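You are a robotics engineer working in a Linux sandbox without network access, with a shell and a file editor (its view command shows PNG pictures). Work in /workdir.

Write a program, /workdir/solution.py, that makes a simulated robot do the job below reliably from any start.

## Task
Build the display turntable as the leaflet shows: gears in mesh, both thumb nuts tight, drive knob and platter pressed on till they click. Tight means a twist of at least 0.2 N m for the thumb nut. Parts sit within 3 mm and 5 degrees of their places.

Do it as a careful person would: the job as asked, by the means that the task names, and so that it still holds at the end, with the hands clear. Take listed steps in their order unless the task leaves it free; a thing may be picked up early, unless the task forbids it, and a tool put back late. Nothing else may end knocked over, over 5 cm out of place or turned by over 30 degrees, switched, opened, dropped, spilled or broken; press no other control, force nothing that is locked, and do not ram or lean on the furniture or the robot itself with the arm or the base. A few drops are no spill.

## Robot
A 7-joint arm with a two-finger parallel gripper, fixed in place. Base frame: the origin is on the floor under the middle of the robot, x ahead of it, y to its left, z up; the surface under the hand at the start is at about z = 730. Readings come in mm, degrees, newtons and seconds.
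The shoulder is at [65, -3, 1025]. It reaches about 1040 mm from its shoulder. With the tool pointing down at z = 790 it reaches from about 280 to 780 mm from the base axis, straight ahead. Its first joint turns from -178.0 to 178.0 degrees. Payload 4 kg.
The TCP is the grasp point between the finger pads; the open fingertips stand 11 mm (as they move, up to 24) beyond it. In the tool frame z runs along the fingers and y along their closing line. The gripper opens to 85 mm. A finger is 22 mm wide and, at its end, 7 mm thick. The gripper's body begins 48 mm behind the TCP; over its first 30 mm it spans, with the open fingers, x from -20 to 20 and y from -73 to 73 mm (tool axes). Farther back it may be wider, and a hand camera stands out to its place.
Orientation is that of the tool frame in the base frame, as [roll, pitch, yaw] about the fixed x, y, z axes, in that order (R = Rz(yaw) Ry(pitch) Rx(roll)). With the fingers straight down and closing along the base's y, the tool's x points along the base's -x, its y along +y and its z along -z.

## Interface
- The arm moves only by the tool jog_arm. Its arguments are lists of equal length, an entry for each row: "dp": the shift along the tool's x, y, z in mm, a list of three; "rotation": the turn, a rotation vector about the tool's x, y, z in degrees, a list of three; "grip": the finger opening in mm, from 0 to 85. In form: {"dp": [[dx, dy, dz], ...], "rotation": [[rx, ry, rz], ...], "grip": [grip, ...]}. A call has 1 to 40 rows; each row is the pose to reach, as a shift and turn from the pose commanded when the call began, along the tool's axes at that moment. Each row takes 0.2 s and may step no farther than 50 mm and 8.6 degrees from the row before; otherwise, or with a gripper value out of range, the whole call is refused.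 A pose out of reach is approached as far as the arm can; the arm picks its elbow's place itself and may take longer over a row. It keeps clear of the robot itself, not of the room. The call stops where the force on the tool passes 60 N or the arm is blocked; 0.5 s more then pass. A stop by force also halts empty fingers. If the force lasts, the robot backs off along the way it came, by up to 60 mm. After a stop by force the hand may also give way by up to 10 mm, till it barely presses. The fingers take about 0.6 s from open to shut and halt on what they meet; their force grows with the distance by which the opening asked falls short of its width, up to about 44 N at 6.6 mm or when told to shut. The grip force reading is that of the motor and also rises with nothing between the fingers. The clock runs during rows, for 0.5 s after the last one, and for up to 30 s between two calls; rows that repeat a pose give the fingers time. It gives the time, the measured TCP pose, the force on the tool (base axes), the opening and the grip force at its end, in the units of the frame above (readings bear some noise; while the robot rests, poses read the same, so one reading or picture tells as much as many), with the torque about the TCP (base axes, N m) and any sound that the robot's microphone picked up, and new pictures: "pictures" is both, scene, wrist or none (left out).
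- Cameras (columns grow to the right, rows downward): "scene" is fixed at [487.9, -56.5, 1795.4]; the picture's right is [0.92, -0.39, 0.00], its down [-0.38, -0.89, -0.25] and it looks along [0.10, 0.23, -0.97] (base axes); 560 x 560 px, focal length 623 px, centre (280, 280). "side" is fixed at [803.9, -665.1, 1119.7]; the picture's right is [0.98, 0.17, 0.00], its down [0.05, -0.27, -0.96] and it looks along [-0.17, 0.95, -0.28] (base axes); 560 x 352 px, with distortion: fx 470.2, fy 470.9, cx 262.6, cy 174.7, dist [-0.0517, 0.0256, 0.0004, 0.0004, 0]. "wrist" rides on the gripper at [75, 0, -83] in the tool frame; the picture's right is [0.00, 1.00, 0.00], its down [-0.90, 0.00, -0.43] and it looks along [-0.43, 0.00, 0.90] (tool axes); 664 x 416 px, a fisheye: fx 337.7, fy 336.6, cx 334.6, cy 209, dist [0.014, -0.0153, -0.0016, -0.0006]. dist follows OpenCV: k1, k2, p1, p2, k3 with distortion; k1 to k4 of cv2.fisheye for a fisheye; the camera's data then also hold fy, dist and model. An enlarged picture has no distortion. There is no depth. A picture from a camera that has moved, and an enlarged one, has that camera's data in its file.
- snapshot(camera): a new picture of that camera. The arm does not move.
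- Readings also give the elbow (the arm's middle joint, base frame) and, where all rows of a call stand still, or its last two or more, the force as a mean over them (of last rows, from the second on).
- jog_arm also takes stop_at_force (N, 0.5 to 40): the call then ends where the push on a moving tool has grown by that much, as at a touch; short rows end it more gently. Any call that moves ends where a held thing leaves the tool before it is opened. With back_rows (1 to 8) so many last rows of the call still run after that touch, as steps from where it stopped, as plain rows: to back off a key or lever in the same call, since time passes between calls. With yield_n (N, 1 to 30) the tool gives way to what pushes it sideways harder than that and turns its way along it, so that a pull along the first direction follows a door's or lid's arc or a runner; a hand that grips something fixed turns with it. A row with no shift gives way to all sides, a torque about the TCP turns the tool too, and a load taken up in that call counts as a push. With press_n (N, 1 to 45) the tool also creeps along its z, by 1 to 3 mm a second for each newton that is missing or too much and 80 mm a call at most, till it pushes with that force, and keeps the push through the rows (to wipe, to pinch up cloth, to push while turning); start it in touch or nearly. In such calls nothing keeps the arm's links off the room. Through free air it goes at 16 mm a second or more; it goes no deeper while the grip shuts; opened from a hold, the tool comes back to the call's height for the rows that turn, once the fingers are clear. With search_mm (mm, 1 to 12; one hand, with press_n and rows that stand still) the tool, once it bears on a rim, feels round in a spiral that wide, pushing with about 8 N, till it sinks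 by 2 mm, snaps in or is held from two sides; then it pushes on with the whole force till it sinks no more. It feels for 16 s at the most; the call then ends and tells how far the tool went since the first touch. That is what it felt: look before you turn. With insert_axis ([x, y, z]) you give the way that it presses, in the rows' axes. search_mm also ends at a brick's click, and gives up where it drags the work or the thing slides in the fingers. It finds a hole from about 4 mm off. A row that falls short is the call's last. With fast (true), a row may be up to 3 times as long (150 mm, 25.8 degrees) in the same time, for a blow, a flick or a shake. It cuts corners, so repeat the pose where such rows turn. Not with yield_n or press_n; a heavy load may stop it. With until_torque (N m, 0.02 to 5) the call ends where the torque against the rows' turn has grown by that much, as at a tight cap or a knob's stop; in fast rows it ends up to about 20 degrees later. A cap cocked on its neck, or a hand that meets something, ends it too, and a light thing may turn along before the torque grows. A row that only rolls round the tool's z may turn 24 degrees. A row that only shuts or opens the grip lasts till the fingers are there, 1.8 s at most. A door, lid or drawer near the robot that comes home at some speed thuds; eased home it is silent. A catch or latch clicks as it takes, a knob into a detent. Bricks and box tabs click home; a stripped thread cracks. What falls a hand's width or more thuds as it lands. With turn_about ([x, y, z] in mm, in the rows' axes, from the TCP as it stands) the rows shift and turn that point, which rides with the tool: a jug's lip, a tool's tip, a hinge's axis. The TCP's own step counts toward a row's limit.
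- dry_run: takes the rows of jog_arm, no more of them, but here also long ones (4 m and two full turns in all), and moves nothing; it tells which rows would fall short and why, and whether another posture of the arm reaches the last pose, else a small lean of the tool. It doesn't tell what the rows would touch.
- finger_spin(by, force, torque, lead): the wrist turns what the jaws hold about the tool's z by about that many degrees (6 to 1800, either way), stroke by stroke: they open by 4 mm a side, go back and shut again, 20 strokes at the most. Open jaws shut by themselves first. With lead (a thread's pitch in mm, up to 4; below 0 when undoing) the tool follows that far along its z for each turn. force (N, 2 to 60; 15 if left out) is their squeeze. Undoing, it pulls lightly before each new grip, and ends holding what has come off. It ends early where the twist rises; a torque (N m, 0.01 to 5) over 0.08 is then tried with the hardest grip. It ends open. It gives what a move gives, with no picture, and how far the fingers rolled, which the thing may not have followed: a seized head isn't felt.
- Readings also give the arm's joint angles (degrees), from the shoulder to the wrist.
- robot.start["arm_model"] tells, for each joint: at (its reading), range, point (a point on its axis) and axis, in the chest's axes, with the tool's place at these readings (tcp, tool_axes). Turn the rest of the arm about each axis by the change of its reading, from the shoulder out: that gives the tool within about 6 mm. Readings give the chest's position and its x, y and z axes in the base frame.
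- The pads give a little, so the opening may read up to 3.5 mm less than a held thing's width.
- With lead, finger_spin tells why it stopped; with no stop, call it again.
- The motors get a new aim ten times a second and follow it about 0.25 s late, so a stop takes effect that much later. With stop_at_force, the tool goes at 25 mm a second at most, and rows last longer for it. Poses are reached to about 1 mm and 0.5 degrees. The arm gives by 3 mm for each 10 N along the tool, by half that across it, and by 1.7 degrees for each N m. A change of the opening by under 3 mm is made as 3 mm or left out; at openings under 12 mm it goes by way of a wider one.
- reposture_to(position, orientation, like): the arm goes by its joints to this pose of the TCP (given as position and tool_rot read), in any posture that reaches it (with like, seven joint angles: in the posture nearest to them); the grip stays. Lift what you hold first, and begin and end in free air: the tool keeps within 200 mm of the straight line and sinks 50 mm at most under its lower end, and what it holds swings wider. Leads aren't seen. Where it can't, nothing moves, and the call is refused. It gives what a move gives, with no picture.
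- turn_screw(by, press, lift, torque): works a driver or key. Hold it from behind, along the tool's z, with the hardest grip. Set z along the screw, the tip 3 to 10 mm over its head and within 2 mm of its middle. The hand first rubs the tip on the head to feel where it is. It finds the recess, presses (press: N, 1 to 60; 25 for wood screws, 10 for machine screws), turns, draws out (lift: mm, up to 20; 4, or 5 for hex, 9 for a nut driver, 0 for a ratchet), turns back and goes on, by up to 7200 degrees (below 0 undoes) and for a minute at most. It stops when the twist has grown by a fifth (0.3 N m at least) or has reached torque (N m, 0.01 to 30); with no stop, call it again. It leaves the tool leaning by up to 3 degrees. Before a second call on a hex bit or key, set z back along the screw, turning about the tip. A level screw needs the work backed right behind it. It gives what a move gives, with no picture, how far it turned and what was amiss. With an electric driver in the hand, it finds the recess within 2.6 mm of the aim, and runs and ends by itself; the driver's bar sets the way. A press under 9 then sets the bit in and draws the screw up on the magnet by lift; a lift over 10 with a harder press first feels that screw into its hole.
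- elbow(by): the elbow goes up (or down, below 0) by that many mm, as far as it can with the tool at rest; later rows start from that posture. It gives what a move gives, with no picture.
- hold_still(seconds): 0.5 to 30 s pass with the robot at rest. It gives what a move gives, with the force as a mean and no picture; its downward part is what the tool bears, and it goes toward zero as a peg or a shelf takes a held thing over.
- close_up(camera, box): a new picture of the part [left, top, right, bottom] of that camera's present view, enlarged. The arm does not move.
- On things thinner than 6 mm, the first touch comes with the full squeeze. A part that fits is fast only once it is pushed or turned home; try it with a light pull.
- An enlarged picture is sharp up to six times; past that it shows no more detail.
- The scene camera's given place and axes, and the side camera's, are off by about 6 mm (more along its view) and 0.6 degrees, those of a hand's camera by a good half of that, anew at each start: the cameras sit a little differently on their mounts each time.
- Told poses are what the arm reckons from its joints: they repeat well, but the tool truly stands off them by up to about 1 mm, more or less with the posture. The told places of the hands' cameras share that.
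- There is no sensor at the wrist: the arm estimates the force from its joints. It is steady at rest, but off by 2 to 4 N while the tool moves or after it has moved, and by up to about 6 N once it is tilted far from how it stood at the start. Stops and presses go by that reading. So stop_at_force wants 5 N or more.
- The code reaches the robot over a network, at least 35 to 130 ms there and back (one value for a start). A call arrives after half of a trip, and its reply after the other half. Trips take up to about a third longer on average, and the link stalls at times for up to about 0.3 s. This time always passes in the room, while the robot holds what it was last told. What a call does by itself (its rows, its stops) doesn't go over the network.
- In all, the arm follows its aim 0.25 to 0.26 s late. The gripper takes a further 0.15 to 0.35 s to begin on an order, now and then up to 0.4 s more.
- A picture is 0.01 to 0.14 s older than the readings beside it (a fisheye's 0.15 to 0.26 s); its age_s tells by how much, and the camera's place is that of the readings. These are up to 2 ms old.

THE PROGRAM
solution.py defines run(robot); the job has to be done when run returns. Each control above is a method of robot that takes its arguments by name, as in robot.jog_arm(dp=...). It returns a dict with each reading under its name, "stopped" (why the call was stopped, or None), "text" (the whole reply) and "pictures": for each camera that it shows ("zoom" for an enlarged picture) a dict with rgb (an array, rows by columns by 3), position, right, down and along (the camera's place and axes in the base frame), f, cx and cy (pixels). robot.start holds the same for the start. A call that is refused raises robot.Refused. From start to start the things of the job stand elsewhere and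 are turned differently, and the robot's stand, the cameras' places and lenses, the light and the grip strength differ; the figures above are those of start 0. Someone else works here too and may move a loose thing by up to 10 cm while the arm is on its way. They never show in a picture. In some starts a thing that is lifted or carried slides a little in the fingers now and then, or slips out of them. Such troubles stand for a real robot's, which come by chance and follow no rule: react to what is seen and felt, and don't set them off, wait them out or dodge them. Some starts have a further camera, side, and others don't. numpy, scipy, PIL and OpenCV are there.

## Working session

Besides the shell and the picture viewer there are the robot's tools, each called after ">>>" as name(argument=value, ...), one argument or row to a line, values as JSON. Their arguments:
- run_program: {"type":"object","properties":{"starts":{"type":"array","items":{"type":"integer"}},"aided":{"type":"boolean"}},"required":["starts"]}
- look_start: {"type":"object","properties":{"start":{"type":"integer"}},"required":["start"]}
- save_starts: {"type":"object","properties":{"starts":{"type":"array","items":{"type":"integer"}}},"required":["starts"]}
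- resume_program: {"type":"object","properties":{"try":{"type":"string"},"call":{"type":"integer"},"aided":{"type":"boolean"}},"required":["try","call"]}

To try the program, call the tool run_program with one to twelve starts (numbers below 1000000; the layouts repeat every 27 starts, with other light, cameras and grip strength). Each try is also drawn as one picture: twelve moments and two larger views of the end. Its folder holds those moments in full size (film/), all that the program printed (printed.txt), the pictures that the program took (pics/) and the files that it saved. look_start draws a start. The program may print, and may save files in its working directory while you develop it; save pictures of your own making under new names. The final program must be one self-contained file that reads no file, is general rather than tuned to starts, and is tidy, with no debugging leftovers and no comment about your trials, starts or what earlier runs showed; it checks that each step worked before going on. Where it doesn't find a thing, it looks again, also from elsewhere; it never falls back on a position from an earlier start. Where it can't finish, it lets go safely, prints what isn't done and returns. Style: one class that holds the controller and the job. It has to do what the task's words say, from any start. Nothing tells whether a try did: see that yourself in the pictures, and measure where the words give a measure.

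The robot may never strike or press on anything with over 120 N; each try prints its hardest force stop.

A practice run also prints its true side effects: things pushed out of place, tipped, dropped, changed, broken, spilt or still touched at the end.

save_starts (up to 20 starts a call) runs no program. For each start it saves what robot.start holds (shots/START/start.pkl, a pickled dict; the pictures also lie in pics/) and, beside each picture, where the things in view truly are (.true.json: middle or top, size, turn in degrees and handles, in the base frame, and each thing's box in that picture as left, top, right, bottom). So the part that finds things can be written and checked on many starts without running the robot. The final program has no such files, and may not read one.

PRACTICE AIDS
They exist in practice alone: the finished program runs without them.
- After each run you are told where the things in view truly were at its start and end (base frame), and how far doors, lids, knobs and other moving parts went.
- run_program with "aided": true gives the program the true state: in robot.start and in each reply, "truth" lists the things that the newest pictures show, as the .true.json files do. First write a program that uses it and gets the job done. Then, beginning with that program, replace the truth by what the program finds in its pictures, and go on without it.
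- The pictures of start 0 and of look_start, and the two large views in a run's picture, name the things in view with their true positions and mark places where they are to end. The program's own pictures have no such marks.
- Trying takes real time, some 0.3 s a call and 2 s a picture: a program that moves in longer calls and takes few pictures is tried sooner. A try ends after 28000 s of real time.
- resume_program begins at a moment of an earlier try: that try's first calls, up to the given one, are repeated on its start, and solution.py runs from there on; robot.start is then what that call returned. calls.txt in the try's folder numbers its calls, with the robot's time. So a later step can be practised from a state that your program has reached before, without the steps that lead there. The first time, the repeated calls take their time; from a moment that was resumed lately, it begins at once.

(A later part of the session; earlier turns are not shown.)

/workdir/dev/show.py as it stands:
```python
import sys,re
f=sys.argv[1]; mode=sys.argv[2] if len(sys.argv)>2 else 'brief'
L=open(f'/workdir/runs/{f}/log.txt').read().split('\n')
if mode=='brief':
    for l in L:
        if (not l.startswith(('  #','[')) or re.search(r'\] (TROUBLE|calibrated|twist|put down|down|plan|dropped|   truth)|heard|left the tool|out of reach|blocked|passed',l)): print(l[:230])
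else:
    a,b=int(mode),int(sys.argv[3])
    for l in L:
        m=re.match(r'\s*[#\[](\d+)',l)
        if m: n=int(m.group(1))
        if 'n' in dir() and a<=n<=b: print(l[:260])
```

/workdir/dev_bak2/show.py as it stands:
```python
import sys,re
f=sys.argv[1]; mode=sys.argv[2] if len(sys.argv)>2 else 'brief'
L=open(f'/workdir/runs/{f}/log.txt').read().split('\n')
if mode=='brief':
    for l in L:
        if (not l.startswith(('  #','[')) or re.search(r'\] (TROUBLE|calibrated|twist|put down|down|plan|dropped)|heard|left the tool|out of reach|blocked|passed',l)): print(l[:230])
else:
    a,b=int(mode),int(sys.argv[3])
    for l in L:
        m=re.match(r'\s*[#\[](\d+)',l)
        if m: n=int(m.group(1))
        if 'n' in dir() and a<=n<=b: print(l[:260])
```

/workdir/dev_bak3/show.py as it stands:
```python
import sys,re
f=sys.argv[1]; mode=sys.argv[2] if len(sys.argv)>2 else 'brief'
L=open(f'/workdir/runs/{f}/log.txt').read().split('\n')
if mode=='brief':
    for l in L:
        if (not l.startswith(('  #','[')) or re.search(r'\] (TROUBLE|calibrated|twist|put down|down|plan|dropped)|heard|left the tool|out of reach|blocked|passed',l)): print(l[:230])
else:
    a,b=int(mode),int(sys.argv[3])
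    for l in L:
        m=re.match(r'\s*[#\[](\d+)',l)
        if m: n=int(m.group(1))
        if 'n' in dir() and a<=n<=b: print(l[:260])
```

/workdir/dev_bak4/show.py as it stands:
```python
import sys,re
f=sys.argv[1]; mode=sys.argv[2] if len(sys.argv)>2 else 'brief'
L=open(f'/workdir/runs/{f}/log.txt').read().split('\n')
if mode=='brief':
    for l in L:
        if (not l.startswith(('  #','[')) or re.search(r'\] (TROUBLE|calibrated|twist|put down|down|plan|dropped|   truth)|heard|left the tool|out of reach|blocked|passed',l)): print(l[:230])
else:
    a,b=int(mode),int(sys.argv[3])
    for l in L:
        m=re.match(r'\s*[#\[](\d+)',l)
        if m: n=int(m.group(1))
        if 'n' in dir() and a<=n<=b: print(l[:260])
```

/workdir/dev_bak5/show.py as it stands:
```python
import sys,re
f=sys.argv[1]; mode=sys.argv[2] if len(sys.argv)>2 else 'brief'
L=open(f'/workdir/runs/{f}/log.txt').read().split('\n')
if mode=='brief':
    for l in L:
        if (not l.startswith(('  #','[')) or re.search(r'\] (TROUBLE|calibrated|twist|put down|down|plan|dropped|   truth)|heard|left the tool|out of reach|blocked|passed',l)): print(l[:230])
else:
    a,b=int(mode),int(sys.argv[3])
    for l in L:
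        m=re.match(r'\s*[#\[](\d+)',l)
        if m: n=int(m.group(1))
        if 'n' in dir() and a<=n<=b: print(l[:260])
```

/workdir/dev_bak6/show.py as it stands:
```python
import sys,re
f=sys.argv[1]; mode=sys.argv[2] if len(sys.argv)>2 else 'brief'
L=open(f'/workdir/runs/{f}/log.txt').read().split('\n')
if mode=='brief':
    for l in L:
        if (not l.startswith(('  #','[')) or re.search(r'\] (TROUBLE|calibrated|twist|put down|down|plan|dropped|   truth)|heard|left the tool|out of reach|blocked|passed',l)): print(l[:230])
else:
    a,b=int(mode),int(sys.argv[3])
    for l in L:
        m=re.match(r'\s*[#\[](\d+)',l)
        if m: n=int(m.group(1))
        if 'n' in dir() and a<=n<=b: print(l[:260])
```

>>> run_program(
  starts=[45,40,27,28,29,30,31,32,33,34,62,63],
)

```text
start 45: the program ran to its end; ended at 1303 s after 465 calls; force stops 0; side effects: none; picture: runs/036_start45/film.png
truly, at the start (base frame, mm): turntable base middle [587.0, 412.0, 760.0], turned -45.0 degrees; red gear middle [393.0, 432.0, 754.0], turned 133.0 degrees; yellow gear middle [415.0, 504.0, 742.0], turned 38.0 degrees; white gear middle [401.0, 624.0, 754.0], turned 3.0 degrees; bridge bar middle [537.0, 300.0, 736.0], turned 116.0 degrees; spacer middle [552.0, 703.0, 743.0], turned -110.0 degrees; spacer middle [389.0, 362.0, 743.0], turned 64.0 degrees; model mount middle [1004.0, 295.0, 765.0], turned -100.0 degrees; thumb nut middle [606.0, 136.0, 738.0], turned -101.0 degrees; thumb nut middle [674.0, 105.0, 738.0], turned -52.0 degrees; drive knob middle [723.0, 57.0, 742.0], turned -76.0 degrees; platter middle [757.0, 189.0, 743.0], turned -28.0 degrees; yellow lead middle [227.0, 658.0, 732.0]; yellow plug middle [328.0, 731.0, 736.0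], turned -45.0 degrees; blue lead middle [152.0, 732.0, 732.0]; yellow plug middle [299.0, 759.0, 736.0], turned -45.0 degrees
truly, at the end (base frame, mm): turntable base middle [587.0, 412.0, 760.0], turned -45.0 degrees; red gear middle [546.0, 453.0, 768.0], turned 51.0 degrees; yellow gear middle [572.0, 428.0, 756.0], turned 29.0 degrees; white gear middle [607.0, 392.0, 768.0], turned -13.0 degrees; bridge bar middle [586.0, 412.0, 771.0], turned -45.0 degrees; spacer middle [659.0, 339.0, 755.0], turned 5.0 degrees; spacer middle [514.0, 485.0, 755.0], turned 16.0 degrees; model mount middle [607.0, 392.0, 817.0], turned -148.0 degrees; thumb nut middle [514.0, 486.0, 782.0], turned -91.0 degrees; thumb nut middle [659.0, 339.0, 782.0], turned -48.0 degrees; drive knob middle [546.0, 453.0, 788.0], turned -81.0 degrees; platter middle [607.0, 392.0, 789.0], turned 5.0 degrees; leaflet middle [776.0, 484.0, 865.0], turned -46.0 degrees
the spacer has slipped out of the fingers; trying again
the fingers have not closed on the spacer; trying again
the platter has slipped out of the fingers; trying again
The turntable is built.

start 40: the program ran to its end; ended at 900 s after 326 calls; force stops 0; side effects: none; picture: runs/036_start40/film.png
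truly, at the start (base frame, mm): turntable base middle [471.0, 437.0, 760.0], turned -50.0 degrees; red gear middle [346.0, 624.0, 754.0], turned 75.0 degrees; yellow gear middle [343.0, 332.0, 742.0], turned -137.0 degrees; white gear middle [257.0, 543.0, 754.0], turned 151.0 degrees; bridge bar middle [417.0, 352.0, 736.0], turned -40.0 degrees; spacer middle [316.0, 673.0, 743.0], turned 100.0 degrees; spacer middle [395.0, 585.0, 743.0], turned -139.0 degrees; model mount middle [604.0, 129.0, 765.0], turned 160.0 degrees; thumb nut middle [577.0, 295.0, 738.0], turned 83.0 degrees; thumb nut middle [528.0, 245.0, 738.0], turned 106.0 degrees; drive knob middle [631.0, 327.0, 742.0], turned -76.0 degrees; platter middle [713.0, 206.0, 743.0], turned 122.0 degrees; yellow lead middle [121.0, 694.0, 732.0]; blue lead middle [46.0, 768.0, 732.0]; yellow plug middle [221.0, 766.0, 736.0], turned -45.0 degrees
truly, at the end (base frame, mm): turntable base middle [471.0, 437.0, 760.0], turned -50.0 degrees; red gear middle [434.0, 480.0, 768.0], turned -39.0 degrees; yellow gear middle [457.0, 453.0, 756.0], turned 134.0 degrees; white gear middle [490.0, 415.0, 768.0], turned 121.0 degrees; bridge bar middle [472.0, 437.0, 771.0], turned -50.0 degrees; spacer middle [538.0, 358.0, 755.0], turned 63.0 degrees; spacer middle [405.0, 516.0, 755.0], turned 117.0 degrees; model mount middle [490.0, 415.0, 817.0], turned -174.0 degrees; thumb nut middle [538.0, 358.0, 782.0], turned 105.0 degrees; thumb nut middle [405.0, 516.0, 782.0], turned 92.0 degrees; drive knob middle [434.0, 480.0, 788.0], turned -104.0 degrees; platter middle [490.0, 415.0, 789.0], turned 146.0 degrees; leaflet middle [640.0, 544.0, 865.0], turned -45.0 degrees
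The turntable is built.

start 27: the program ran to its end; ended at 953 s after 344 calls; force stops 0; side effects: none; picture: runs/036_start27/film.png
truly, at the start (base frame, mm): turntable base middle [647.0, 270.0, 760.0], turned 150.0 degrees; red gear middle [456.0, 512.0, 754.0], turned 70.0 degrees; yellow gear middle [363.0, 398.0, 742.0], turned -141.0 degrees; white gear middle [487.0, 425.0, 754.0], turned -141.0 degrees; bridge bar middle [527.0, 237.0, 736.0], turned -45.0 degrees; spacer middle [290.0, 426.0, 743.0], turned -159.0 degrees; spacer middle [447.0, 372.0, 743.0], turned 82.0 degrees; model mount middle [721.0, 92.0, 765.0], turned 86.0 degrees; thumb nut middle [414.0, 263.0, 738.0], turned 11.0 degrees; thumb nut middle [641.0, 88.0, 738.0], turned -140.0 degrees; drive knob middle [779.0, 5.0, 742.0], turned -111.0 degrees; platter middle [887.0, 126.0, 743.0], turned 170.0 degrees; leaflet middle [738.0, 448.0, 865.0], turned -45.0 degrees
truly, at the end (base frame, mm): turntable base middle [647.0, 271.0, 760.0], turned 150.0 degrees; red gear middle [696.0, 242.0, 768.0], turned 21.0 degrees; yellow gear middle [665.0, 260.0, 756.0], turned 167.0 degrees; white gear middle [622.0, 285.0, 768.0], turned -126.0 degrees; bridge bar middle [647.0, 271.0, 771.0], turned 149.0 degrees; spacer middle [736.0, 219.0, 755.0], turned 154.0 degrees; spacer middle [559.0, 323.0, 755.0], turned 96.0 degrees; model mount middle [622.0, 285.0, 817.0], turned 136.0 degrees; thumb nut middle [736.0, 218.0, 782.0], turned 17.0 degrees; thumb nut middle [558.0, 323.0, 782.0], turned -124.0 degrees; drive knob middle [696.0, 242.0, 788.0], turned -60.0 degrees; platter middle [622.0, 285.0, 789.0], turned -140.0 degrees; leaflet middle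 [738.0, 448.0, 865.0], turned -45.0 degrees
The turntable is built.

start 28: the program ran to its end; ended at 1957 s after 375 calls; force stops 0; side effects: none; picture: runs/036_start28/film.png
truly, at the start (base frame, mm): turntable base middle [529.0, 418.0, 760.0], turned 134.0 degrees; red gear middle [208.0, 521.0, 754.0], turned 60.0 degrees; yellow gear middle [364.0, 698.0, 742.0], turned -113.0 degrees; white gear middle [366.0, 547.0, 754.0], turned 24.0 degrees; bridge bar middle [434.0, 352.0, 736.0], turned -40.0 degrees; spacer middle [304.0, 465.0, 743.0], turned -72.0 degrees; spacer middle [286.0, 564.0, 743.0], turned -30.0 degrees; model mount middle [665.0, 308.0, 765.0], turned 40.0 degrees; thumb nut middle [737.0, 294.0, 738.0], turned 176.0 degrees; thumb nut middle [537.0, 234.0, 738.0], turned 47.0 degrees; drive knob middle [619.0, 78.0, 742.0], turned -156.0 degrees; platter middle [630.0, 205.0, 743.0], turned -47.0 degrees; yellow lead middle [121.0, 694.0, 732.0]; blue lead middle [46.0, 768.0, 732.0]; yellow plug middle [221.0, 766.0, 736.0], turned -45.0 degrees; yellow plug middle [193.0, 794.0, 736.0], turned -45.0 degrees
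truly, at the end (base frame, mm): turntable base middle [529.0, 418.0, 760.0], turned 134.0 degrees; red gear middle [208.0, 521.0, 754.0], turned 60.0 degrees; yellow gear middle [364.0, 698.0, 742.0], turned -113.0 degrees; white gear middle [505.0, 435.0, 779.0], turned 10.0 degrees; bridge bar middle [434.0, 352.0, 736.0], turned -40.0 degrees; spacer middle [304.0, 465.0, 743.0], turned -72.0 degrees; spacer middle [286.0, 564.0, 743.0], turned -30.0 degrees; model mount middle [665.0, 308.0, 765.0], turned 40.0 degrees; thumb nut middle [737.0, 294.0, 738.0], turned 176.0 degrees; thumb nut middle [537.0, 234.0, 738.0], turned 47.0 degrees; drive knob middle [619.0, 78.0, 742.0], turned -156.0 degrees; platter middle [630.0, 205.0, 743.0], turned -47.0 degrees; leaflet middle [632.0, 554.0, 865.0], turned -45.0 degrees
the white gear has slipped out of the fingers; trying again
the white gear has slipped out of the fingers; trying again
Stopped: the white gear is not to be found.
Not done: white gear, yellow gear, red gear, spacer, spacer, bridge bar, thumb nut, thumb nut, drive knob, platter, model mount

start 29: the program ran to its end; ended at 876 s after 316 calls; force stops 0; side effects: none; picture: runs/036_start29/film.png
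truly, at the start (base frame, mm): turntable base middle [451.0, 238.0, 760.0], turned -42.0 degrees; red gear middle [280.0, 261.0, 754.0], turned 110.0 degrees; yellow gear middle [299.0, 155.0, 742.0], turned 120.0 degrees; white gear middle [278.0, 421.0, 754.0], turned -72.0 degrees; bridge bar middle [408.0, 158.0, 736.0], turned -45.0 degrees; spacer middle [210.0, 360.0, 743.0], turned -171.0 degrees; spacer middle [382.0, 563.0, 743.0], turned 134.0 degrees; model mount middle [754.0, 155.0, 765.0], turned 93.0 degrees; thumb nut middle [513.0, 38.0, 738.0], turned 23.0 degrees; thumb nut middle [618.0, -96.0, 736.0], turned 8.0 degrees; drive knob middle [584.0, -1.0, 742.0], turned 101.0 degrees; platter middle [693.0, 58.0, 743.0], turned -119.0 degrees
truly, at the end (base frame, mm): turntable base middle [451.0, 238.0, 760.0], turned -42.0 degrees; red gear middle [409.0, 276.0, 768.0], turned 105.0 degrees; yellow gear middle [435.0, 252.0, 756.0], turned 125.0 degrees; white gear middle [472.0, 218.0, 768.0], turned -86.0 degrees; bridge bar middle [450.0, 238.0, 771.0], turned -42.0 degrees; spacer middle [375.0, 307.0, 755.0], turned 119.0 degrees; spacer middle [527.0, 168.0, 755.0], turned 90.0 degrees; model mount middle [472.0, 218.0, 817.0], turned 158.0 degrees; thumb nut middle [375.0, 307.0, 782.0], turned 45.0 degrees; thumb nut middle [527.0, 168.0, 782.0], turned 44.0 degrees; drive knob middle [409.0, 276.0, 788.0], turned 104.0 degrees; platter middle [472.0, 218.0, 789.0], turned -75.0 degrees; leaflet middle [597.0, 377.0, 865.0], turned -45.0 degrees
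The turntable is built.

start 30: the program ran to its end; ended at 982 s after 375 calls; force stops 0; side effects: none; picture: runs/036_start30/film.png
truly, at the start (base frame, mm): turntable base middle [595.0, 405.0, 760.0], turned -36.0 degrees; red gear middle [485.0, 664.0, 754.0], turned 180.0 degrees; yellow gear middle [345.0, 473.0, 742.0], turned 42.0 degrees; white gear middle [424.0, 333.0, 754.0], turned 64.0 degrees; bridge bar middle [527.0, 332.0, 736.0], turned -45.0 degrees; spacer middle [423.0, 487.0, 743.0], turned -68.0 degrees; spacer middle [378.0, 422.0, 743.0], turned -131.0 degrees; model mount middle [875.0, 305.0, 765.0], turned 152.0 degrees; thumb nut middle [559.0, 224.0, 738.0], turned 163.0 degrees; thumb nut middle [659.0, 231.0, 738.0], turned 45.0 degrees; drive knob middle [612.0, 171.0, 742.0], turned -83.0 degrees; platter middle [815.0, 205.0, 743.0], turned -137.0 degrees; yellow lead middle [227.0, 658.0, 732.0]; blue lead middle [152.0, 732.0, 732.0]
truly, at the end (base frame, mm): turntable base middle [595.0, 405.0, 760.0], turned -36.0 degrees; red gear middle [549.0, 439.0, 768.0], turned 133.0 degrees; yellow gear middle [578.0, 418.0, 756.0], turned 96.0 degrees; white gear middle [618.0, 388.0, 768.0], turned 77.0 degrees; bridge bar middle [595.0, 404.0, 771.0], turned -36.0 degrees; spacer middle [679.0, 345.0, 755.0], turned -66.0 degrees; spacer middle [512.0, 466.0, 755.0], turned -176.0 degrees; model mount middle [618.0, 388.0, 817.0], turned 81.0 degrees; thumb nut middle [512.0, 466.0, 782.0], turned 169.0 degrees; thumb nut middle [678.0, 345.0, 782.0], turned 54.0 degrees; drive knob middle [549.0, 439.0, 788.0], turned -91.0 degrees; platter middle [618.0, 388.0, 789.0], turned -98.0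 degrees; leaflet middle [726.0, 529.0, 865.0], turned -44.0 degrees
the fingers have not closed on the bridge bar; trying again
The turntable is built.

start 31: the program ran to its end; ended at 963 s after 347 calls; force stops 0; side effects: none; picture: runs/036_start31/film.png
truly, at the start (base frame, mm): turntable base middle [516.0, 141.0, 760.0], turned -85.0 degrees; red gear middle [436.0, 382.0, 754.0], turned 170.0 degrees; yellow gear middle [377.0, 494.0, 741.0], turned -52.0 degrees; white gear middle [572.0, 405.0, 754.0], turned -67.0 degrees; bridge bar middle [384.0, 172.0, 736.0], turned 79.0 degrees; spacer middle [342.0, 401.0, 743.0], turned 50.0 degrees; spacer middle [486.0, 431.0, 743.0], turned -116.0 degrees; model mount middle [500.0, -167.0, 765.0], turned 159.0 degrees; thumb nut middle [617.0, -192.0, 738.0], turned 152.0 degrees; thumb nut middle [681.0, -142.0, 738.0], turned 156.0 degrees; drive knob middle [406.0, -81.0, 742.0], turned -129.0 degrees; platter middle [510.0, -73.0, 743.0], turned -87.0 degrees; black polish bottle middle [499.0, -520.0, 767.0], turned 180.0 degrees; green polish bottle middle [443.0, -520.0, 767.0], turned 180.0 degrees; white polish bottle middle [387.0, -520.0, 767.0], turned 180.0 degrees; red polish bottle middle [331.0, -520.0, 767.0], turned 180.0 degrees
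truly, at the end (base frame, mm): turntable base middle [516.0, 141.0, 760.0], turned -85.0 degrees; red gear middle [511.0, 197.0, 768.0], turned 67.0 degrees; yellow gear middle [514.0, 162.0, 756.0], turned -98.0 degrees; white gear middle [518.0, 112.0, 768.0], turned -100.0 degrees; bridge bar middle [515.0, 140.0, 771.0], turned -85.0 degrees; spacer middle [507.0, 243.0, 755.0], turned -46.0 degrees; spacer middle [525.0, 38.0, 755.0], turned -154.0 degrees; model mount middle [518.0, 112.0, 817.0], turned -174.0 degrees; thumb nut middle [507.0, 243.0, 782.0], turned 150.0 degrees; thumb nut middle [525.0, 38.0, 782.0], turned -178.0 degrees; drive knob middle [511.0, 197.0, 788.0], turned 170.0 degrees; platter middle [518.0, 112.0, 789.0], turned -72.0 degrees; leaflet middle [688.0, 111.0, 865.0], turned -91.0 degrees
the drive knob has slipped out of the fingers; trying again
The turntable is built.

start 32: the program ran to its end; ended at 946 s after 360 calls; force stops 0; side effects: none; picture: runs/036_start32/film.png
truly, at the start (base frame, mm): turntable base middle [522.0, 347.0, 760.0], turned -40.0 degrees; red gear middle [409.0, 575.0, 754.0], turned -14.0 degrees; yellow gear middle [296.0, 299.0, 742.0], turned 69.0 degrees; white gear middle [234.0, 423.0, 754.0], turned 162.0 degrees; bridge bar middle [445.0, 276.0, 736.0], turned -41.0 degrees; spacer middle [392.0, 460.0, 743.0], turned -150.0 degrees; spacer middle [343.0, 594.0, 743.0], turned 103.0 degrees; model mount middle [895.0, 285.0, 765.0], turned 57.0 degrees; thumb nut middle [594.0, 180.0, 738.0], turned -132.0 degrees; thumb nut middle [792.0, 81.0, 738.0], turned -41.0 degrees; drive knob middle [419.0, 199.0, 742.0], turned 44.0 degrees; platter middle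 [647.0, 70.0, 743.0], turned -50.0 degrees; yellow lead middle [156.0, 587.0, 732.0]; blue lead middle [81.0, 661.0, 732.0]; yellow plug middle [257.0, 660.0, 736.0], turned -45.0 degrees; yellow plug middle [229.0, 688.0, 736.0], turned -45.0 degrees
truly, at the end (base frame, mm): turntable base middle [523.0, 347.0, 760.0], turned -41.0 degrees; red gear middle [479.0, 384.0, 768.0], turned -98.0 degrees; yellow gear middle [506.0, 361.0, 756.0], turned -9.0 degrees; white gear middle [544.0, 328.0, 768.0], turned 142.0 degrees; bridge bar middle [523.0, 347.0, 771.0], turned -41.0 degrees; spacer middle [444.0, 414.0, 755.0], turned 146.0 degrees; spacer middle [601.0, 280.0, 755.0], turned 87.0 degrees; model mount middle [545.0, 328.0, 817.0], turned 105.0 degrees; thumb nut middle [444.0, 414.0, 782.0], turned -135.0 degrees; thumb nut middle [601.0, 280.0, 782.0], turned 5.0 degrees; drive knob middle [479.0, 384.0, 788.0], turned 20.0 degrees; platter middle [544.0, 328.0, 789.0], turned -2.0 degrees; leaflet middle [665.0, 449.0, 865.0], turned -46.0 degrees
the platter has slipped out of the fingers; trying again
The turntable is built.

start 33: the program ran to its end; ended at 997 s after 358 calls; force stops 0; side effects: none; picture: runs/036_start33/film.png
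truly, at the start (base frame, mm): turntable base middle [601.0, 340.0, 760.0], turned -41.0 degrees; red gear middle [323.0, 507.0, 754.0], turned 88.0 degrees; yellow gear middle [490.0, 666.0, 742.0], turned 177.0 degrees; white gear middle [395.0, 444.0, 754.0], turned 77.0 degrees; bridge bar middle [539.0, 256.0, 736.0], turned 130.0 degrees; spacer middle [415.0, 251.0, 743.0], turned 125.0 degrees; spacer middle [387.0, 337.0, 743.0], turned 77.0 degrees; model mount middle [941.0, 225.0, 765.0], turned 49.0 degrees; thumb nut middle [647.0, 133.0, 738.0], turned 74.0 degrees; thumb nut middle [719.0, 6.0, 738.0], turned -14.0 degrees; drive knob middle [773.0, 81.0, 742.0], turned 82.0 degrees; platter middle [747.0, 196.0, 743.0], turned -45.0 degrees; yellow lead middle [227.0, 587.0, 732.0]; blue lead middle [152.0, 661.0, 732.0]; yellow plug middle [328.0, 660.0, 736.0], turned -45.0 degrees; yellow plug middle [299.0, 688.0, 736.0], turned -45.0 degrees
truly, at the end (base frame, mm): turntable base middle [601.0, 340.0, 760.0], turned -41.0 degrees; red gear middle [557.0, 377.0, 768.0], turned 10.0 degrees; yellow gear middle [584.0, 354.0, 756.0], turned 157.0 degrees; white gear middle [622.0, 321.0, 768.0], turned 73.0 degrees; bridge bar middle [600.0, 340.0, 771.0], turned -41.0 degrees; spacer middle [523.0, 407.0, 755.0], turned 93.0 degrees; spacer middle [679.0, 273.0, 755.0], turned 75.0 degrees; model mount middle [623.0, 321.0, 817.0], turned 53.0 degrees; thumb nut middle [523.0, 407.0, 782.0], turned 89.0 degrees; thumb nut middle [679.0, 273.0, 782.0], turned -2.0 degrees; drive knob middle [557.0, 377.0, 788.0], turned 80.0 degrees; platter middle [622.0, 321.0, 789.0], turned -13.0 degrees; leaflet middle [726.0, 461.0, 865.0], turned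 -45.0 degrees
The turntable is built.

start 34: the program ran to its end; ended at 975 s after 359 calls; force stops 0; side effects: none; picture: runs/036_start34/film.png
truly, at the start (base frame, mm): turntable base middle [592.0, 338.0, 760.0], turned -43.0 degrees; red gear middle [491.0, 489.0, 754.0], turned 17.0 degrees; yellow gear middle [305.0, 471.0, 742.0], turned 28.0 degrees; white gear middle [467.0, 680.0, 754.0], turned -173.0 degrees; bridge bar middle [483.0, 324.0, 736.0], turned 136.0 degrees; spacer middle [302.0, 394.0, 743.0], turned -24.0 degrees; spacer middle [344.0, 407.0, 743.0], turned 155.0 degrees; model mount middle [632.0, 159.0, 765.0], turned 22.0 degrees; thumb nut middle [667.0, 97.0, 738.0], turned 99.0 degrees; thumb nut middle [648.0, 31.0, 738.0], turned -36.0 degrees; drive knob middle [471.0, 226.0, 742.0], turned -163.0 degrees; platter middle [788.0, 124.0, 743.0], turned -43.0 degrees; leaflet middle [703.0, 483.0, 865.0], turned -45.0 degrees
truly, at the end (base frame, mm): turntable base middle [592.0, 338.0, 760.0], turned -43.0 degrees; red gear middle [550.0, 377.0, 768.0], turned -92.0 degrees; yellow gear middle [576.0, 353.0, 756.0], turned 26.0 degrees; white gear middle [613.0, 318.0, 768.0], turned 173.0 degrees; bridge bar middle [592.0, 338.0, 771.0], turned -43.0 degrees; spacer middle [516.0, 408.0, 755.0], turned -69.0 degrees; spacer middle [668.0, 268.0, 755.0], turned 147.0 degrees; model mount middle [613.0, 318.0, 817.0], turned 54.0 degrees; thumb nut middle [667.0, 268.0, 782.0], turned 134.0 degrees; thumb nut middle [516.0, 408.0, 782.0], turned -19.0 degrees; drive knob middle [550.0, 377.0, 788.0], turned 170.0 degrees; platter middle [613.0, 318.0, 789.0], turned -8.0 degrees; leaflet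 middle [703.0, 483.0, 865.0], turned -45.0 degrees
the white gear has slipped out of the fingers; trying again
The turntable is built.

start 62: the program ran to its end; ended at 988 s after 359 calls; force stops 0; side effects: none; picture: runs/036_start62/film.png
truly, at the start (base frame, mm): turntable base middle [534.0, 401.0, 760.0], turned -43.0 degrees; red gear middle [434.0, 756.0, 754.0], turned 96.0 degrees; yellow gear middle [266.0, 390.0, 742.0], turned 48.0 degrees; white gear middle [366.0, 551.0, 754.0], turned 135.0 degrees; bridge bar middle [402.0, 367.0, 736.0], turned 121.0 degrees; spacer middle [278.0, 578.0, 743.0], turned -32.0 degrees; spacer middle [239.0, 463.0, 743.0], turned 63.0 degrees; model mount middle [737.0, 264.0, 765.0], turned 54.0 degrees; thumb nut middle [811.0, 389.0, 738.0], turned 177.0 degrees; thumb nut middle [533.0, 213.0, 738.0], turned 33.0 degrees; drive knob middle [648.0, 253.0, 742.0], turned 150.0 degrees; platter middle [709.0, 77.0, 743.0], turned 147.0 degrees; yellow lead middle [156.0, 658.0, 732.0]; yellow plug middle [257.0, 731.0, 736.0], turned -45.0 degrees; yellow plug middle [229.0, 759.0, 736.0], turned -45.0 degrees; leaflet middle [618.0, 564.0, 865.0], turned -47.0 degrees
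truly, at the end (base frame, mm): turntable base middle [534.0, 401.0, 760.0], turned -43.0 degrees; yellow gear middle [518.0, 416.0, 756.0], turned -59.0 degrees; white gear middle [555.0, 382.0, 768.0], turned 125.0 degrees; bridge bar middle [533.0, 401.0, 771.0], turned -43.0 degrees; spacer middle [609.0, 332.0, 755.0], turned -55.0 degrees; spacer middle [458.0, 471.0, 755.0], turned -4.0 degrees; model mount middle [554.0, 382.0, 817.0], turned 80.0 degrees; thumb nut middle [609.0, 331.0, 782.0], turned 168.0 degrees; thumb nut middle [458.0, 471.0, 782.0], turned 32.0 degrees; drive knob middle [491.0, 440.0, 788.0], turned 145.0 degrees; platter middle [555.0, 382.0, 789.0], turned -170.0 degrees; leaflet middle [618.0, 564.0, 865.0], turned -47.0 degrees
The turntable is built.

start 63: the program ran to its end; ended at 96 s after 56 calls; force stops 0; side effects: none; picture: runs/036_start63/film.png
truly, at the start (base frame, mm): turntable base middle [616.0, 44.0, 760.0], turned -89.0 degrees; red gear middle [646.0, 374.0, 754.0], turned 159.0 degrees; yellow gear middle [640.0, 272.0, 742.0], turned 116.0 degrees; white gear middle [502.0, 261.0, 754.0], turned -60.0 degrees; bridge bar middle [500.0, 54.0, 736.0], turned 101.0 degrees; spacer middle [461.0, 339.0, 743.0], turned 21.0 degrees; spacer middle [572.0, 388.0, 743.0], turned -104.0 degrees; model mount middle [762.0, -290.0, 765.0], turned 66.0 degrees; thumb nut middle [706.0, -223.0, 738.0], turned 49.0 degrees; thumb nut middle [662.0, -298.0, 738.0], turned 56.0 degrees; drive knob middle [488.0, -235.0, 742.0], turned -153.0 degrees; platter middle [607.0, -181.0, 743.0], turned -103.0 degrees; leaflet middle [789.0, 45.0, 865.0], turned -90.0 degrees
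truly, at the end (base frame, mm): turntable base middle [616.0, 44.0, 760.0], turned -89.0 degrees; red gear middle [646.0, 374.0, 754.0], turned 159.0 degrees; yellow gear middle [640.0, 272.0, 742.0], turned 116.0 degrees; white gear middle [502.0, 261.0, 754.0], turned -60.0 degrees; bridge bar middle [500.0, 54.0, 736.0], turned 101.0 degrees; spacer middle [461.0, 339.0, 743.0], turned 21.0 degrees; spacer middle [572.0, 388.0, 743.0], turned -104.0 degrees; model mount middle [762.0, -290.0, 765.0], turned 66.0 degrees; thumb nut middle [706.0, -223.0, 738.0], turned 49.0 degrees; thumb nut middle [662.0, -298.0, 738.0], turned 56.0 degrees; drive knob middle [488.0, -235.0, 742.0], turned -153.0 degrees; platter middle [607.0, -181.0, 743.0], turned -103.0 degrees; leaflet middle [789.0, 45.0, 865.0], turned -90.0 degrees
Stopped: the arm has not got where it was sent.
Not done: white gear, yellow gear, red gear, spacer, spacer, bridge bar, thumb nut, thumb nut, drive knob, platter, model mount
```

```bash
cd /workdir; tail -n 42 runs/036_start63/log.txt | cut -c1-330
```

```text
[24] calibration view -100 0 <(617.04 45.69 732.66 | yaw -89.38 tip -0.25 -0.32) sup 0.96 n 385>
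[24] calibrated (0.00 -0.13 -0.30 | yaw 0.54 tip -0.00 -0.19) [0.19, -0.0, 0.54] (616.43 44.71 732.66 | yaw -89.85 tip 0.00 0.00) 0.19
  #25 elbow by=300 -> [620.1, 67.5, 902.6] F[-2.5, -1.9, 2.1] Tz-0.07 w85.1 q[173, -43, 158, 74, 16, 67, -115] t46.9 ['out of reach, approached as far as the arm can: row 1']
  #26 jog_arm dp=21 grip=85.00 -> [613.2, 42.0, 926.8] F[-3.5, -0.5, -0.4] Tz-0.02 w85.1 q[144, -40, 119, 100, 54, 49, -45] t51.7 
[27] leaflet <(693.71 47.07 732.66 | yaw -90.40 tip 0.00 0.00) sup 0.61 n 56>
  #28 elbow by=300 -> [613.3, 42.2, 927.1] F[-1.7, -1.5, 0.6] Tz0.14 w85.1 q[166, -28, 157, 99, 18, 36, -17] t54.1 ['out of reach, approached as far as the arm can: row 1']
  #29 jog_arm dp=8 grip=85.00 -> [453.7, 41.9, 912.7] F[-0.4, -0.5, 0.4] Tz-0.01 w85.1 q[151, -26, 136, 109, 22, 54, -19] t56.2 
[30] candidate bridge bar <(501.25 54.37 732.72 | yaw 100.45 tip 0.00 0.00) sup 1.00 n 194> 1.00
[31] part bridge bar <(501.01 54.12 732.74 | yaw 100.45 tip 0.00 0.00) sup 1.00 n 194> 1.00 1.00
[31] candidate platter <(604.73 -179.08 732.64 | yaw -89.27 tip 0.00 0.00) sup 0.62 n 282> 0.62
[32] part platter <(605.57 -181.47 732.80 | yaw -89.27 tip 0.00 0.00) sup 0.87 n 333> 1.00 0.87
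[32] candidate white gear <(504.34 260.87 732.79 | yaw -89.27 tip 0.00 0.00) sup 0.73 n 195> 0.99
[33] part white gear <(504.21 261.01 732.79 | yaw -89.27 tip 0.00 0.00) sup 0.82 n 196> 1.00 1.00
  #34 elbow by=300 -> [453.9, 41.9, 912.8] F[-1.3, -0.8, 0.0] Tz0.05 w85.1 q[159, -23, 148, 108, 16, 53, -12] t63.0 ['out of reach, approached as far as the arm can: row 1']
  #35 jog_arm dp=10 grip=85.00 -> [518.4, -180.1, 911.8] F[-1.3, -0.8, 0.7] Tz-0.02 w85.1 q[137, -35, 151, 90, 19, 61, -13] t65.5 
[36] candidate drive knob <(488.40 -234.28 732.64 | yaw -89.27 tip 0.00 0.00) sup 0.84 n 161> 0.84
[37] part drive knob <(488.04 -234.39 732.25 | yaw -89.27 tip -0.12 -0.45) sup 0.93 n 161> 1.00 0.93
  #38 elbow by=300 -> [518.4, -179.9, 912.0] F[-1.5, -1.1, 1.6] Tz-0.01 w85.1 q[144, -33, 161, 89, 12, 60, -7] t70.6 ['out of reach, approached as far as the arm can: row 1']
  #39 jog_arm dp=16 grip=85.00 -> [514.2, 266.8, 913.6] F[-3.9, -2.5, 0.3] Tz-0.01 w85.1 q[176, -52, 114, 82, 47, 77, -34] t74.5 
[40] candidate yellow gear <(639.90 271.86 732.63 | yaw -89.27 tip 0.00 0.00) sup 0.93 n 119> 1.00
[41] part yellow gear <(639.87 271.83 732.78 | yaw -89.27 tip 0.00 0.00) sup 0.93 n 137> 1.00 1.00
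[41] candidate model mount <(580.59 386.85 732.72 | yaw -89.27 tip 0.00 0.00) sup 0.60 n 95> 0.60
[42] part model mount <(579.64 389.01 730.63 | yaw -89.27 tip 0.00 0.00) sup 0.24 n 178> 0.92 0.24
[42] candidate thumb nut <(460.14 337.25 732.66 | yaw -89.27 tip 0.00 0.00) sup 0.56 n 117> 0.56
[43] part thumb nut <(459.86 337.98 732.69 | yaw -89.27 tip 0.00 0.00) sup 0.41 n 117> 0.75 0.41
[43] candidate spacer <(461.87 340.40 732.50 | yaw -89.27 tip 0.00 0.00) sup 0.94 n 120> 0.94
[44] part spacer <(461.89 340.22 732.56 | yaw -89.27 tip 0.00 0.00) sup 1.00 n 120> 1.00 1.00
[44] candidate spacer <(573.01 386.62 729.04 | yaw -89.27 tip -0.18 13.07) sup 0.97 n 120> 0.97
[45] part spacer <(573.06 385.04 733.54 | yaw -89.27 tip -0.14 13.73) sup 0.93 n 120> 1.00 0.93
  #46 elbow by=300 -> [514.1, 267.0, 913.5] F[-3.9, -2.5, 0.3] Tz0.0 w85.1 q[176, -52, 114, 82, 47, 77, -34] t79.0 ['out of reach, approached as far as the arm can: row 1']
  #47 jog_arm dp=19 grip=85.00 -> [699.6, -226.7, 906.7] F[-4.2, -0.5, -0.5] Tz0.11 w85.1 q[137, -60, 122, 58, 52, 74, -24] t83.4 
[48] candidate model mount <(762.56 -289.14 730.86 | yaw -89.27 tip 0.00 0.00) sup 0.88 n 163> 0.88
[49] part model mount <(762.22 -289.14 732.57 | yaw -89.27 tip 0.00 0.00) sup 0.93 n 162> 1.00 0.93
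[49] candidate thumb nut <(706.17 -221.24 733.63 | yaw -89.43 tip 4.41 -3.95) sup 0.92 n 112> 0.92
[50] part thumb nut <(706.76 -222.29 732.70 | yaw -89.43 tip 0.00 0.00) sup 0.95 n 115> 1.00 0.95
[50] candidate thumb nut <(661.77 -295.65 732.07 | yaw -89.27 tip 0.11 -8.71) sup 0.90 n 118> 0.90
[51] part thumb nut <(661.60 -295.40 732.51 | yaw -89.26 tip -0.35 -11.91) sup 0.93 n 118> 1.00 0.93
  #52 elbow by=300 -> [700.1, -226.0, 905.6] F[-3.4, 0.3, 0.8] Tz0.09 w85.1 q[149, -51, 157, 57, 19, 65, -8] t87.9 ['out of reach, approached as far as the arm can: row 1']
  #53 jog_arm dp=19 grip=85.00 -> [694.6, 244.3, 907.9] F[-2.3, -1.7, -0.6] Tz0.06 w85.1 q[175, -70, 95, 56, 76, 88, -31] t91.8 ['out of reach, approached as far as the arm can: row 14 (row 14: joint ']
  #54 jog_arm dp=1 grip=85.00 -> [694.5, 244.2, 907.1] F[-3.0, -2.1, -0.4] Tz0.12 w85.1 q[175, -70, 95, 56, 76, 88, -31] t92.5 
  #55 elbow by=300 -> [694.5, 244.3, 907.3] F[-3.0, -2.2, -0.4] Tz0.14 w85.1 q[175, -70, 95, 56, 76, 88, -31] t93.4 ['out of reach, approached as far as the arm can: row 1']
  #56 jog_arm dp=12 grip=85.00 -> [479.2, 44.6, 934.0] F[-1.5, 1.3, -0.8] Tz-0.01 w85.1 q[138, -60, 83, 103, 59, 90, -58] t96.4 
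```

```bash
cd /workdir; python3 dev/show.py 036_start28 | cut -c1-200 | head -30; python3 dev/show.py 036_start28 60 125 | cut -c1-200
```

```text
  #14 elbow by=300 -> [474.2, 448.5, 889.9] F[-1.3, 0.4, -0.5] Tz0.36 w85.2 q[69, 55, 25, 56, 4, 77, -10] t26.9 ['out of reach, approached as far as the arm can: row 1']
  #17 elbow by=300 -> [465.7, 465.9, 880.7] F[0.5, 0.6, 1.0] Tz0.28 w85.2 q[68, 57, 20, 53, 7, 79, -74] t31.6 ['out of reach, approached as far as the arm can: row 1']
[19] calibrated (0.63 -1.46 -9.32 | yaw 0.05 tip -0.05 0.33) [-0.33, -0.05, 0.05] (528.94 418.34 732.31 | yaw 133.42 tip 0.00 0.00) 0.16
[43] plan white gear (367.12 547.78 732.40 | yaw -51.00 tip 0.00 0.00) (367.12 547.78 766.49 | yaw 60.71 tip -0.00 -0.00) 0.00 41.31 34
  #50 jog_arm dp=8 grip=0.00 -> [366.3, 547.5, 839.3] F[-0.6, 0.0, 2.0] Tz0.15 w0.0 q[56, 54, -10, 60, 9, 67, -5] t87.1 ['stopped in row 6: the held thing left the tool; the commanded pose is ']
[50] TROUBLE the white gear has slipped out of the fingers
[58] plan white gear (368.29 544.84 732.17 | yaw -44.81 tip 0.00 0.00) (368.29 544.84 766.26 | yaw 60.48 tip -0.00 -0.00) 0.00 42.32 34
  #70 jog_arm dp=3 grip=0.00 -> [509.4, 439.7, 835.7] F[-1.8, 0.4, 0.1] Tz0.25 w0.0 q[41, 55, -8, 59, 7, 67, -4] t115.2 ['stopped in row 3: the held thing left the tool; the commanded pose is ']
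[70] TROUBLE the white gear has slipped out of the fingers
  #159 elbow by=300 -> [564.9, 212.4, 942.1] F[-0.4, -0.1, 1.2] Tz0.12 w84.8 q[9, 35, -15, 79, 0, 62, 66] t664.5 ['out of reach, approached as far as the arm can: row 1']

[60] part white gear <(368.07 545.01 732.39 | yaw -44.81 tip 0.00 0.00) sup 0.85 n 199> 1.00 1.00
  #62 jog_arm dp=3 grip=34.00 -> [367.8, 545.3, 797.8] F[-0.1, -0.4, 0.0] Tz0.09 w33.5 q[56, 57, -11, 62, 10, 62, -6] t103.7 
  #63 jog_arm dp=10 grip=34.00 stop_at_force=9 -> [367.4, 545.5, 765.9] F[-0.7, 1.2, 1.6] Tz0.25 w33.5 q[56, 60, -10, 63, 11, 59, -6] t106.2 
  #64 jog_arm dp=3 grip=0.00 -> [367.4, 545.5, 766.0] F[-0.8, 0.3, 1.2] Tz0.13 w17.6 q[56, 60, -10, 63, 11, 59, -6] t107.8 
  #65 jog_arm dp=8 grip=0.00 -> [367.6, 545.7, 846.1] F[-1.1, 0.4, 1.3] Tz0.12 w17.6 q[56, 54, -11, 59, 10, 68, -5] t109.9 
[66] held white gear <(367.34 545.53 812.36 | yaw -44.80 tip 0.05 0.09) sup 0.77 n 144> (-0.16 -0.14 33.74 | yaw 105.60 tip 0.10 -0.00) (-0.05 -0.00 33.61 | yaw 105.60 tip 0.10 -0.00)
  #67 jog_arm dp=14 grip=0.00 -> [469.3, 402.3, 843.9] F[-0.2, 1.4, 0.8] Tz0.21 w17.6 q[40, 47, -8, 74, 7, 60, -5] t113.5 
[68] held white gear <(468.77 402.35 810.20 | yaw -61.90 tip 0.07 -0.07) sup 0.82 n 143> (-0.29 -0.34 33.70 | yaw 105.60 tip 0.10 -0.00) (-0.16 -0.14 33.74 | yaw 105.60 tip 0.10 -0.00)
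[69] base <(528.87 418.25 732.31 | yaw 133.41 tip 0.00 0.00) sup 0.98 n 249>
  #70 jog_arm dp=3 grip=0.00 -> [509.4, 439.7, 835.7] F[-1.8, 0.4, 0.1] Tz0.25 w0.0 q[41, 55, -8, 59, 7, 67, -4] t115.2 ['stopped in row 3: the held thing left the tool; the commanded pose is ']
[70] TROUBLE the white gear has slipped out of the fingers
  #71 jog_arm dp=3 grip=85.00 -> [509.5, 439.6, 835.7] F[-1.8, 0.4, 0.2] Tz0.23 w84.8 q[41, 55, -8, 59, 7, 67, -4] t117.1 
  #72 jog_arm dp=5 grip=85.00 -> [476.2, 408.6, 821.3] F[-0.7, 0.4, -0.3] Tz0.24 w84.8 q[40, 50, -8, 73, 7, 58, -5] t118.7 
[73] part white gear <(507.02 437.43 762.22 | yaw 133.41 tip 0.00 0.00) sup 0.47 n 200> 0.92 0.46
  #74 jog_arm dp=12 grip=85.00 -> [516.3, 409.3, 858.3] F[-0.5, 1.4, 1.7] Tz0.21 w84.8 q[32, 52, -22, 63, 19, 68, 50] t121.9 
[75] part white gear <(506.15 441.51 762.34 | yaw 133.41 tip 0.00 0.00) sup 0.45 n 200> 1.00 0.35
  #76 jog_arm dp=12 grip=85.00 -> [498.3, 429.2, 912.2] F[-0.3, 0.8, 0.6] Tz0.06 w84.8 q[40, 48, -10, 58, 7, 74, -4] t125.0 
[78] glance 1 <(519.62 469.09 768.35 | yaw -40.10 tip -37.79 -42.87) sup 0.39 n 113> [534.0, 486.0, 767.0] 94.10 0.53
[79] glance 1 <(523.00 482.09 768.35 | yaw 134.99 tip -40.50 -40.49) sup 0.61 n 114> [539.0, 498.0, 768.0] 91.93 0.48
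[80] glance 1 <(518.21 486.85 769.78 | yaw 134.46 tip -40.85 -40.09) sup 0.60 n 114> [534.0, 502.0, 769.0] 92.47 0.53
[81] glance 1 <(544.09 533.58 767.02 | yaw 133.54 tip -41.53 -39.47) sup 0.52 n 113> [528.0, 518.0, 767.0] 89.46 0.42
[82] glance 1 <(522.99 482.11 768.77 | yaw -45.10 tip -40.56 -40.42) sup 0.58 n 114> [539.0, 498.0, 768.0] 92.04 0.52
  #83 jog_arm dp=14 grip=85.00 -> [552.3, 449.5, 862.7] F[0.5, 0.6, 1.5] Tz0.18 w84.8 q[28, 58, -26, 52, 14, 69, 59] t170.4 
[84] glance 2 <(526.96 478.59 754.22 | yaw 135.65 tip 40.04 40.96) sup 0.58 n 226> [542.0, 494.0, 755.0] 88.49 0.40
  #85 jog_arm dp=23 grip=85.00 -> [493.3, 507.4, 849.6] F[-0.3, 0.5, 0.6] Tz0.1 w84.8 q[58, 56, 10, 54, 1, 66, -67] t187.0 
[86] glance 3 <(515.24 490.04 775.50 | yaw -47.14 tip -40.98 -39.58) sup 0.58 n 227> [531.0, 505.0, 773.0] 96.09 0.60
  #87 jog_arm dp=14 grip=85.00 -> [497.0, 468.0, 867.9] F[-1.5, -0.5, 0.3] Tz0.3 w84.8 q[42, 47, -10, 70, 9, 54, -6] t201.0 
[88] glance 4 <(523.67 481.83 763.93 | yaw -46.73 tip -41.30 -38.87) sup 0.57 n 237> [540.0, 497.0, 761.0] 98.14 0.40
  #89 jog_arm dp=13 grip=85.00 -> [548.9, 453.7, 863.1] F[-0.9, 1.1, 1.6] Tz0.01 w84.8 q[28, 58, -28, 52, 16, 69, 59] t215.0 
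[90] glance 2 <(515.97 490.24 758.79 | yaw 135.09 tip 40.45 40.58) sup 0.61 n 228> [532.0, 506.0, 759.0] 89.40 0.42
  #91 jog_arm dp=23 grip=85.00 -> [482.6, 516.9, 854.3] F[-1.2, -0.7, 0.9] Tz0.21 w84.8 q[58, 56, 8, 53, 3, 68, -68] t229.6 
[92] glance 3 <(514.46 491.17 764.21 | yaw 131.44 tip -42.81 -37.96) sup 0.64 n 227> [531.0, 506.0, 763.0] 93.03 0.47
  #93 jog_arm dp=14 grip=85.00 -> [496.3, 469.3, 858.5] F[-1.0, 1.2, 2.0] Tz0.12 w84.8 q[42, 48, -11, 70, 11, 53, -7] t242.3 
[94] glance 4 <(515.65 491.12 765.37 | yaw 133.92 tip -41.23 -39.77) sup 0.54 n 228> [531.0, 506.0, 765.0] 91.23 0.47
  #95 jog_arm dp=15 grip=85.00 -> [520.4, 415.6, 863.6] F[-0.9, 1.6, 0.6] Tz0.07 w84.8 q[31, 54, -27, 59, 23, 71, 59] t255.8 
[97] glance 1 <(526.25 501.39 824.73 | yaw -46.11 tip 41.17 39.60) sup 0.58 n 114> [510.0, 486.0, 823.0] 94.43 0.47
[98] glance 1 <(510.56 523.50 798.38 | yaw 133.62 tip 41.48 39.52) sup 0.49 n 113> [495.0, 508.0, 798.0] 90.99 0.50
[99] glance 1 <(526.93 501.47 818.31 | yaw -45.65 tip 40.93 40.01) sup 0.57 n 114> [511.0, 486.0, 817.0] 92.57 0.52
[100] glance 1 <(532.54 498.94 795.38 | yaw 136.96 tip 39.61 39.29) sup 0.48 n 153> [517.0, 484.0, 790.0] 103.16 0.42
[101] glance 1 <(527.47 531.76 841.76 | yaw -45.26 tip 40.67 40.31) sup 0.44 n 155> [512.0, 516.0, 841.0] 91.97 0.48
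  #102 jog_arm dp=6 grip=85.00 -> [525.9, 437.7, 917.7] F[-1.9, 0.7, 2.3] Tz0.15 w84.8 q[26, 52, -32, 56, 17, 73, 57] t299.4 
[103] glance 2 <(506.82 490.95 814.99 | yaw -44.21 tip -39.85 -41.15) sup 0.57 n 262> [522.0, 507.0, 815.0] 91.28 0.60
  #104 jog_arm dp=23 grip=85.00 -> [472.8, 517.5, 909.9] F[-0.7, -0.7, 1.9] Tz0.26 w84.8 q[57, 52, 4, 50, 6, 74, -69] t315.3 
[105] glance 3 <(542.77 504.07 822.18 | yaw -32.40 tip -28.61 -49.00) sup 0.48 n 253> [532.0, 485.0, 825.0] 82.04 0.47
  #106 jog_arm dp=23 grip=85.00 -> [526.1, 438.1, 912.7] F[-0.3, 0.0, 0.7] Tz0.13 w84.8 q[26, 52, -31, 57, 16, 71, 57] t331.4 
[107] glance 2 <(535.42 505.62 845.67 | yaw -46.39 tip 41.48 39.52) sup 0.59 n 269> [519.0, 490.0, 845.0] 90.73 0.63
  #108 jog_arm dp=23 grip=85.00 -> [470.6, 502.2, 939.8] F[-1.4, 0.8, 0.1] Tz0.24 w84.8 q[56, 49, 3, 51, 7, 76, -69] t347.6 
[109] glance 3 <(508.33 491.67 840.12 | yaw -56.22 tip 34.90 -34.44) sup 0.53 n 385> [522.0, 478.0, 851.0] 58.85 0.82
  #110 jog_arm dp=13 grip=85.00 -> [486.8, 442.6, 945.9] F[-2.2, 1.4, 0.0] Tz0.21 w84.8 q[39, 40, -15, 70, 12, 62, -8] t361.7 
[111] glance 4 <(506.84 492.38 831.45 | yaw -57.05 tip 35.31 -35.70) sup 0.55 n 384> [520.0, 479.0, 842.0] 61.21 0.75
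  #112 jog_arm dp=15 grip=85.00 -> [505.2, 441.7, 961.2] F[-1.2, 0.3, 0.4] Tz0.16 w84.8 q[45, 48, 2, 48, -2, 84, -69] t376.6 
[114] glance 1 <(532.13 463.04 787.29 | yaw -46.20 tip 41.32 39.63) sup 0.55 n 112> [548.0, 478.0, 788.0] 87.87 0.60
[115] glance 1 <(533.73 462.36 781.93 | yaw 133.40 tip 41.58 39.32) sup 0.63 n 113> [550.0, 477.0, 783.0] 87.09 0.60
[116] glance 1 <(567.76 481.91 811.18 | yaw -53.36 tip 45.04 34.32) sup 0.58 n 145> [550.0, 469.0, 808.0] 98.79 0.60
[117] glance 1 <(517.46 481.78 790.03 | yaw -46.15 tip 41.30 39.68) sup 0.54 n 145> [533.0, 497.0, 791.0] 88.32 0.45
[118] glance 1 <(578.04 471.47 795.63 | yaw -46.62 tip 41.64 39.35) sup 0.57 n 113> [562.0, 456.0, 795.0] 90.77 0.55
  #119 jog_arm dp=23 grip=85.00 -> [561.9, 428.3, 877.9] F[-1.7, -0.2, 0.3] Tz0.19 w84.8 q[25, 56, -28, 53, 15, 70, 58] t422.4 
[120] glance 2 <(530.81 475.97 802.98 | yaw 137.18 tip -38.94 -42.03) sup 0.62 n 263> [546.0, 492.0, 803.0] 90.33 0.53
  #121 jog_arm dp=23 grip=85.00 -> [496.3, 505.0, 897.2] F[-0.8, -1.0, -0.2] Tz0.23 w84.8 q[55, 54, 5, 49, 5, 73, -68] t438.4 
[122] glance 3 <(515.95 489.38 765.07 | yaw 135.01 tip -40.51 -40.52) sup 0.59 n 230> [532.0, 505.0, 765.0] 90.50 0.48
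  #123 jog_arm dp=14 grip=85.00 -> [497.1, 468.6, 860.4] F[-1.8, 0.9, 1.3] Tz0.12 w84.8 q[40, 48, -13, 71, 13, 52, -8] t452.6 
[124] glance 4 <(515.76 489.87 765.31 | yaw -46.48 tip -41.40 -39.30) sup 0.59 n 228> [532.0, 505.0, 763.0] 94.89 0.50
  #125 jog_arm dp=13 grip=85.00 -> [562.5, 419.5, 902.3] F[-1.4, 1.2, 1.4] Tz0.12 w84.8 q[24, 55, -32, 52, 18, 73, 57] t466.5 
```

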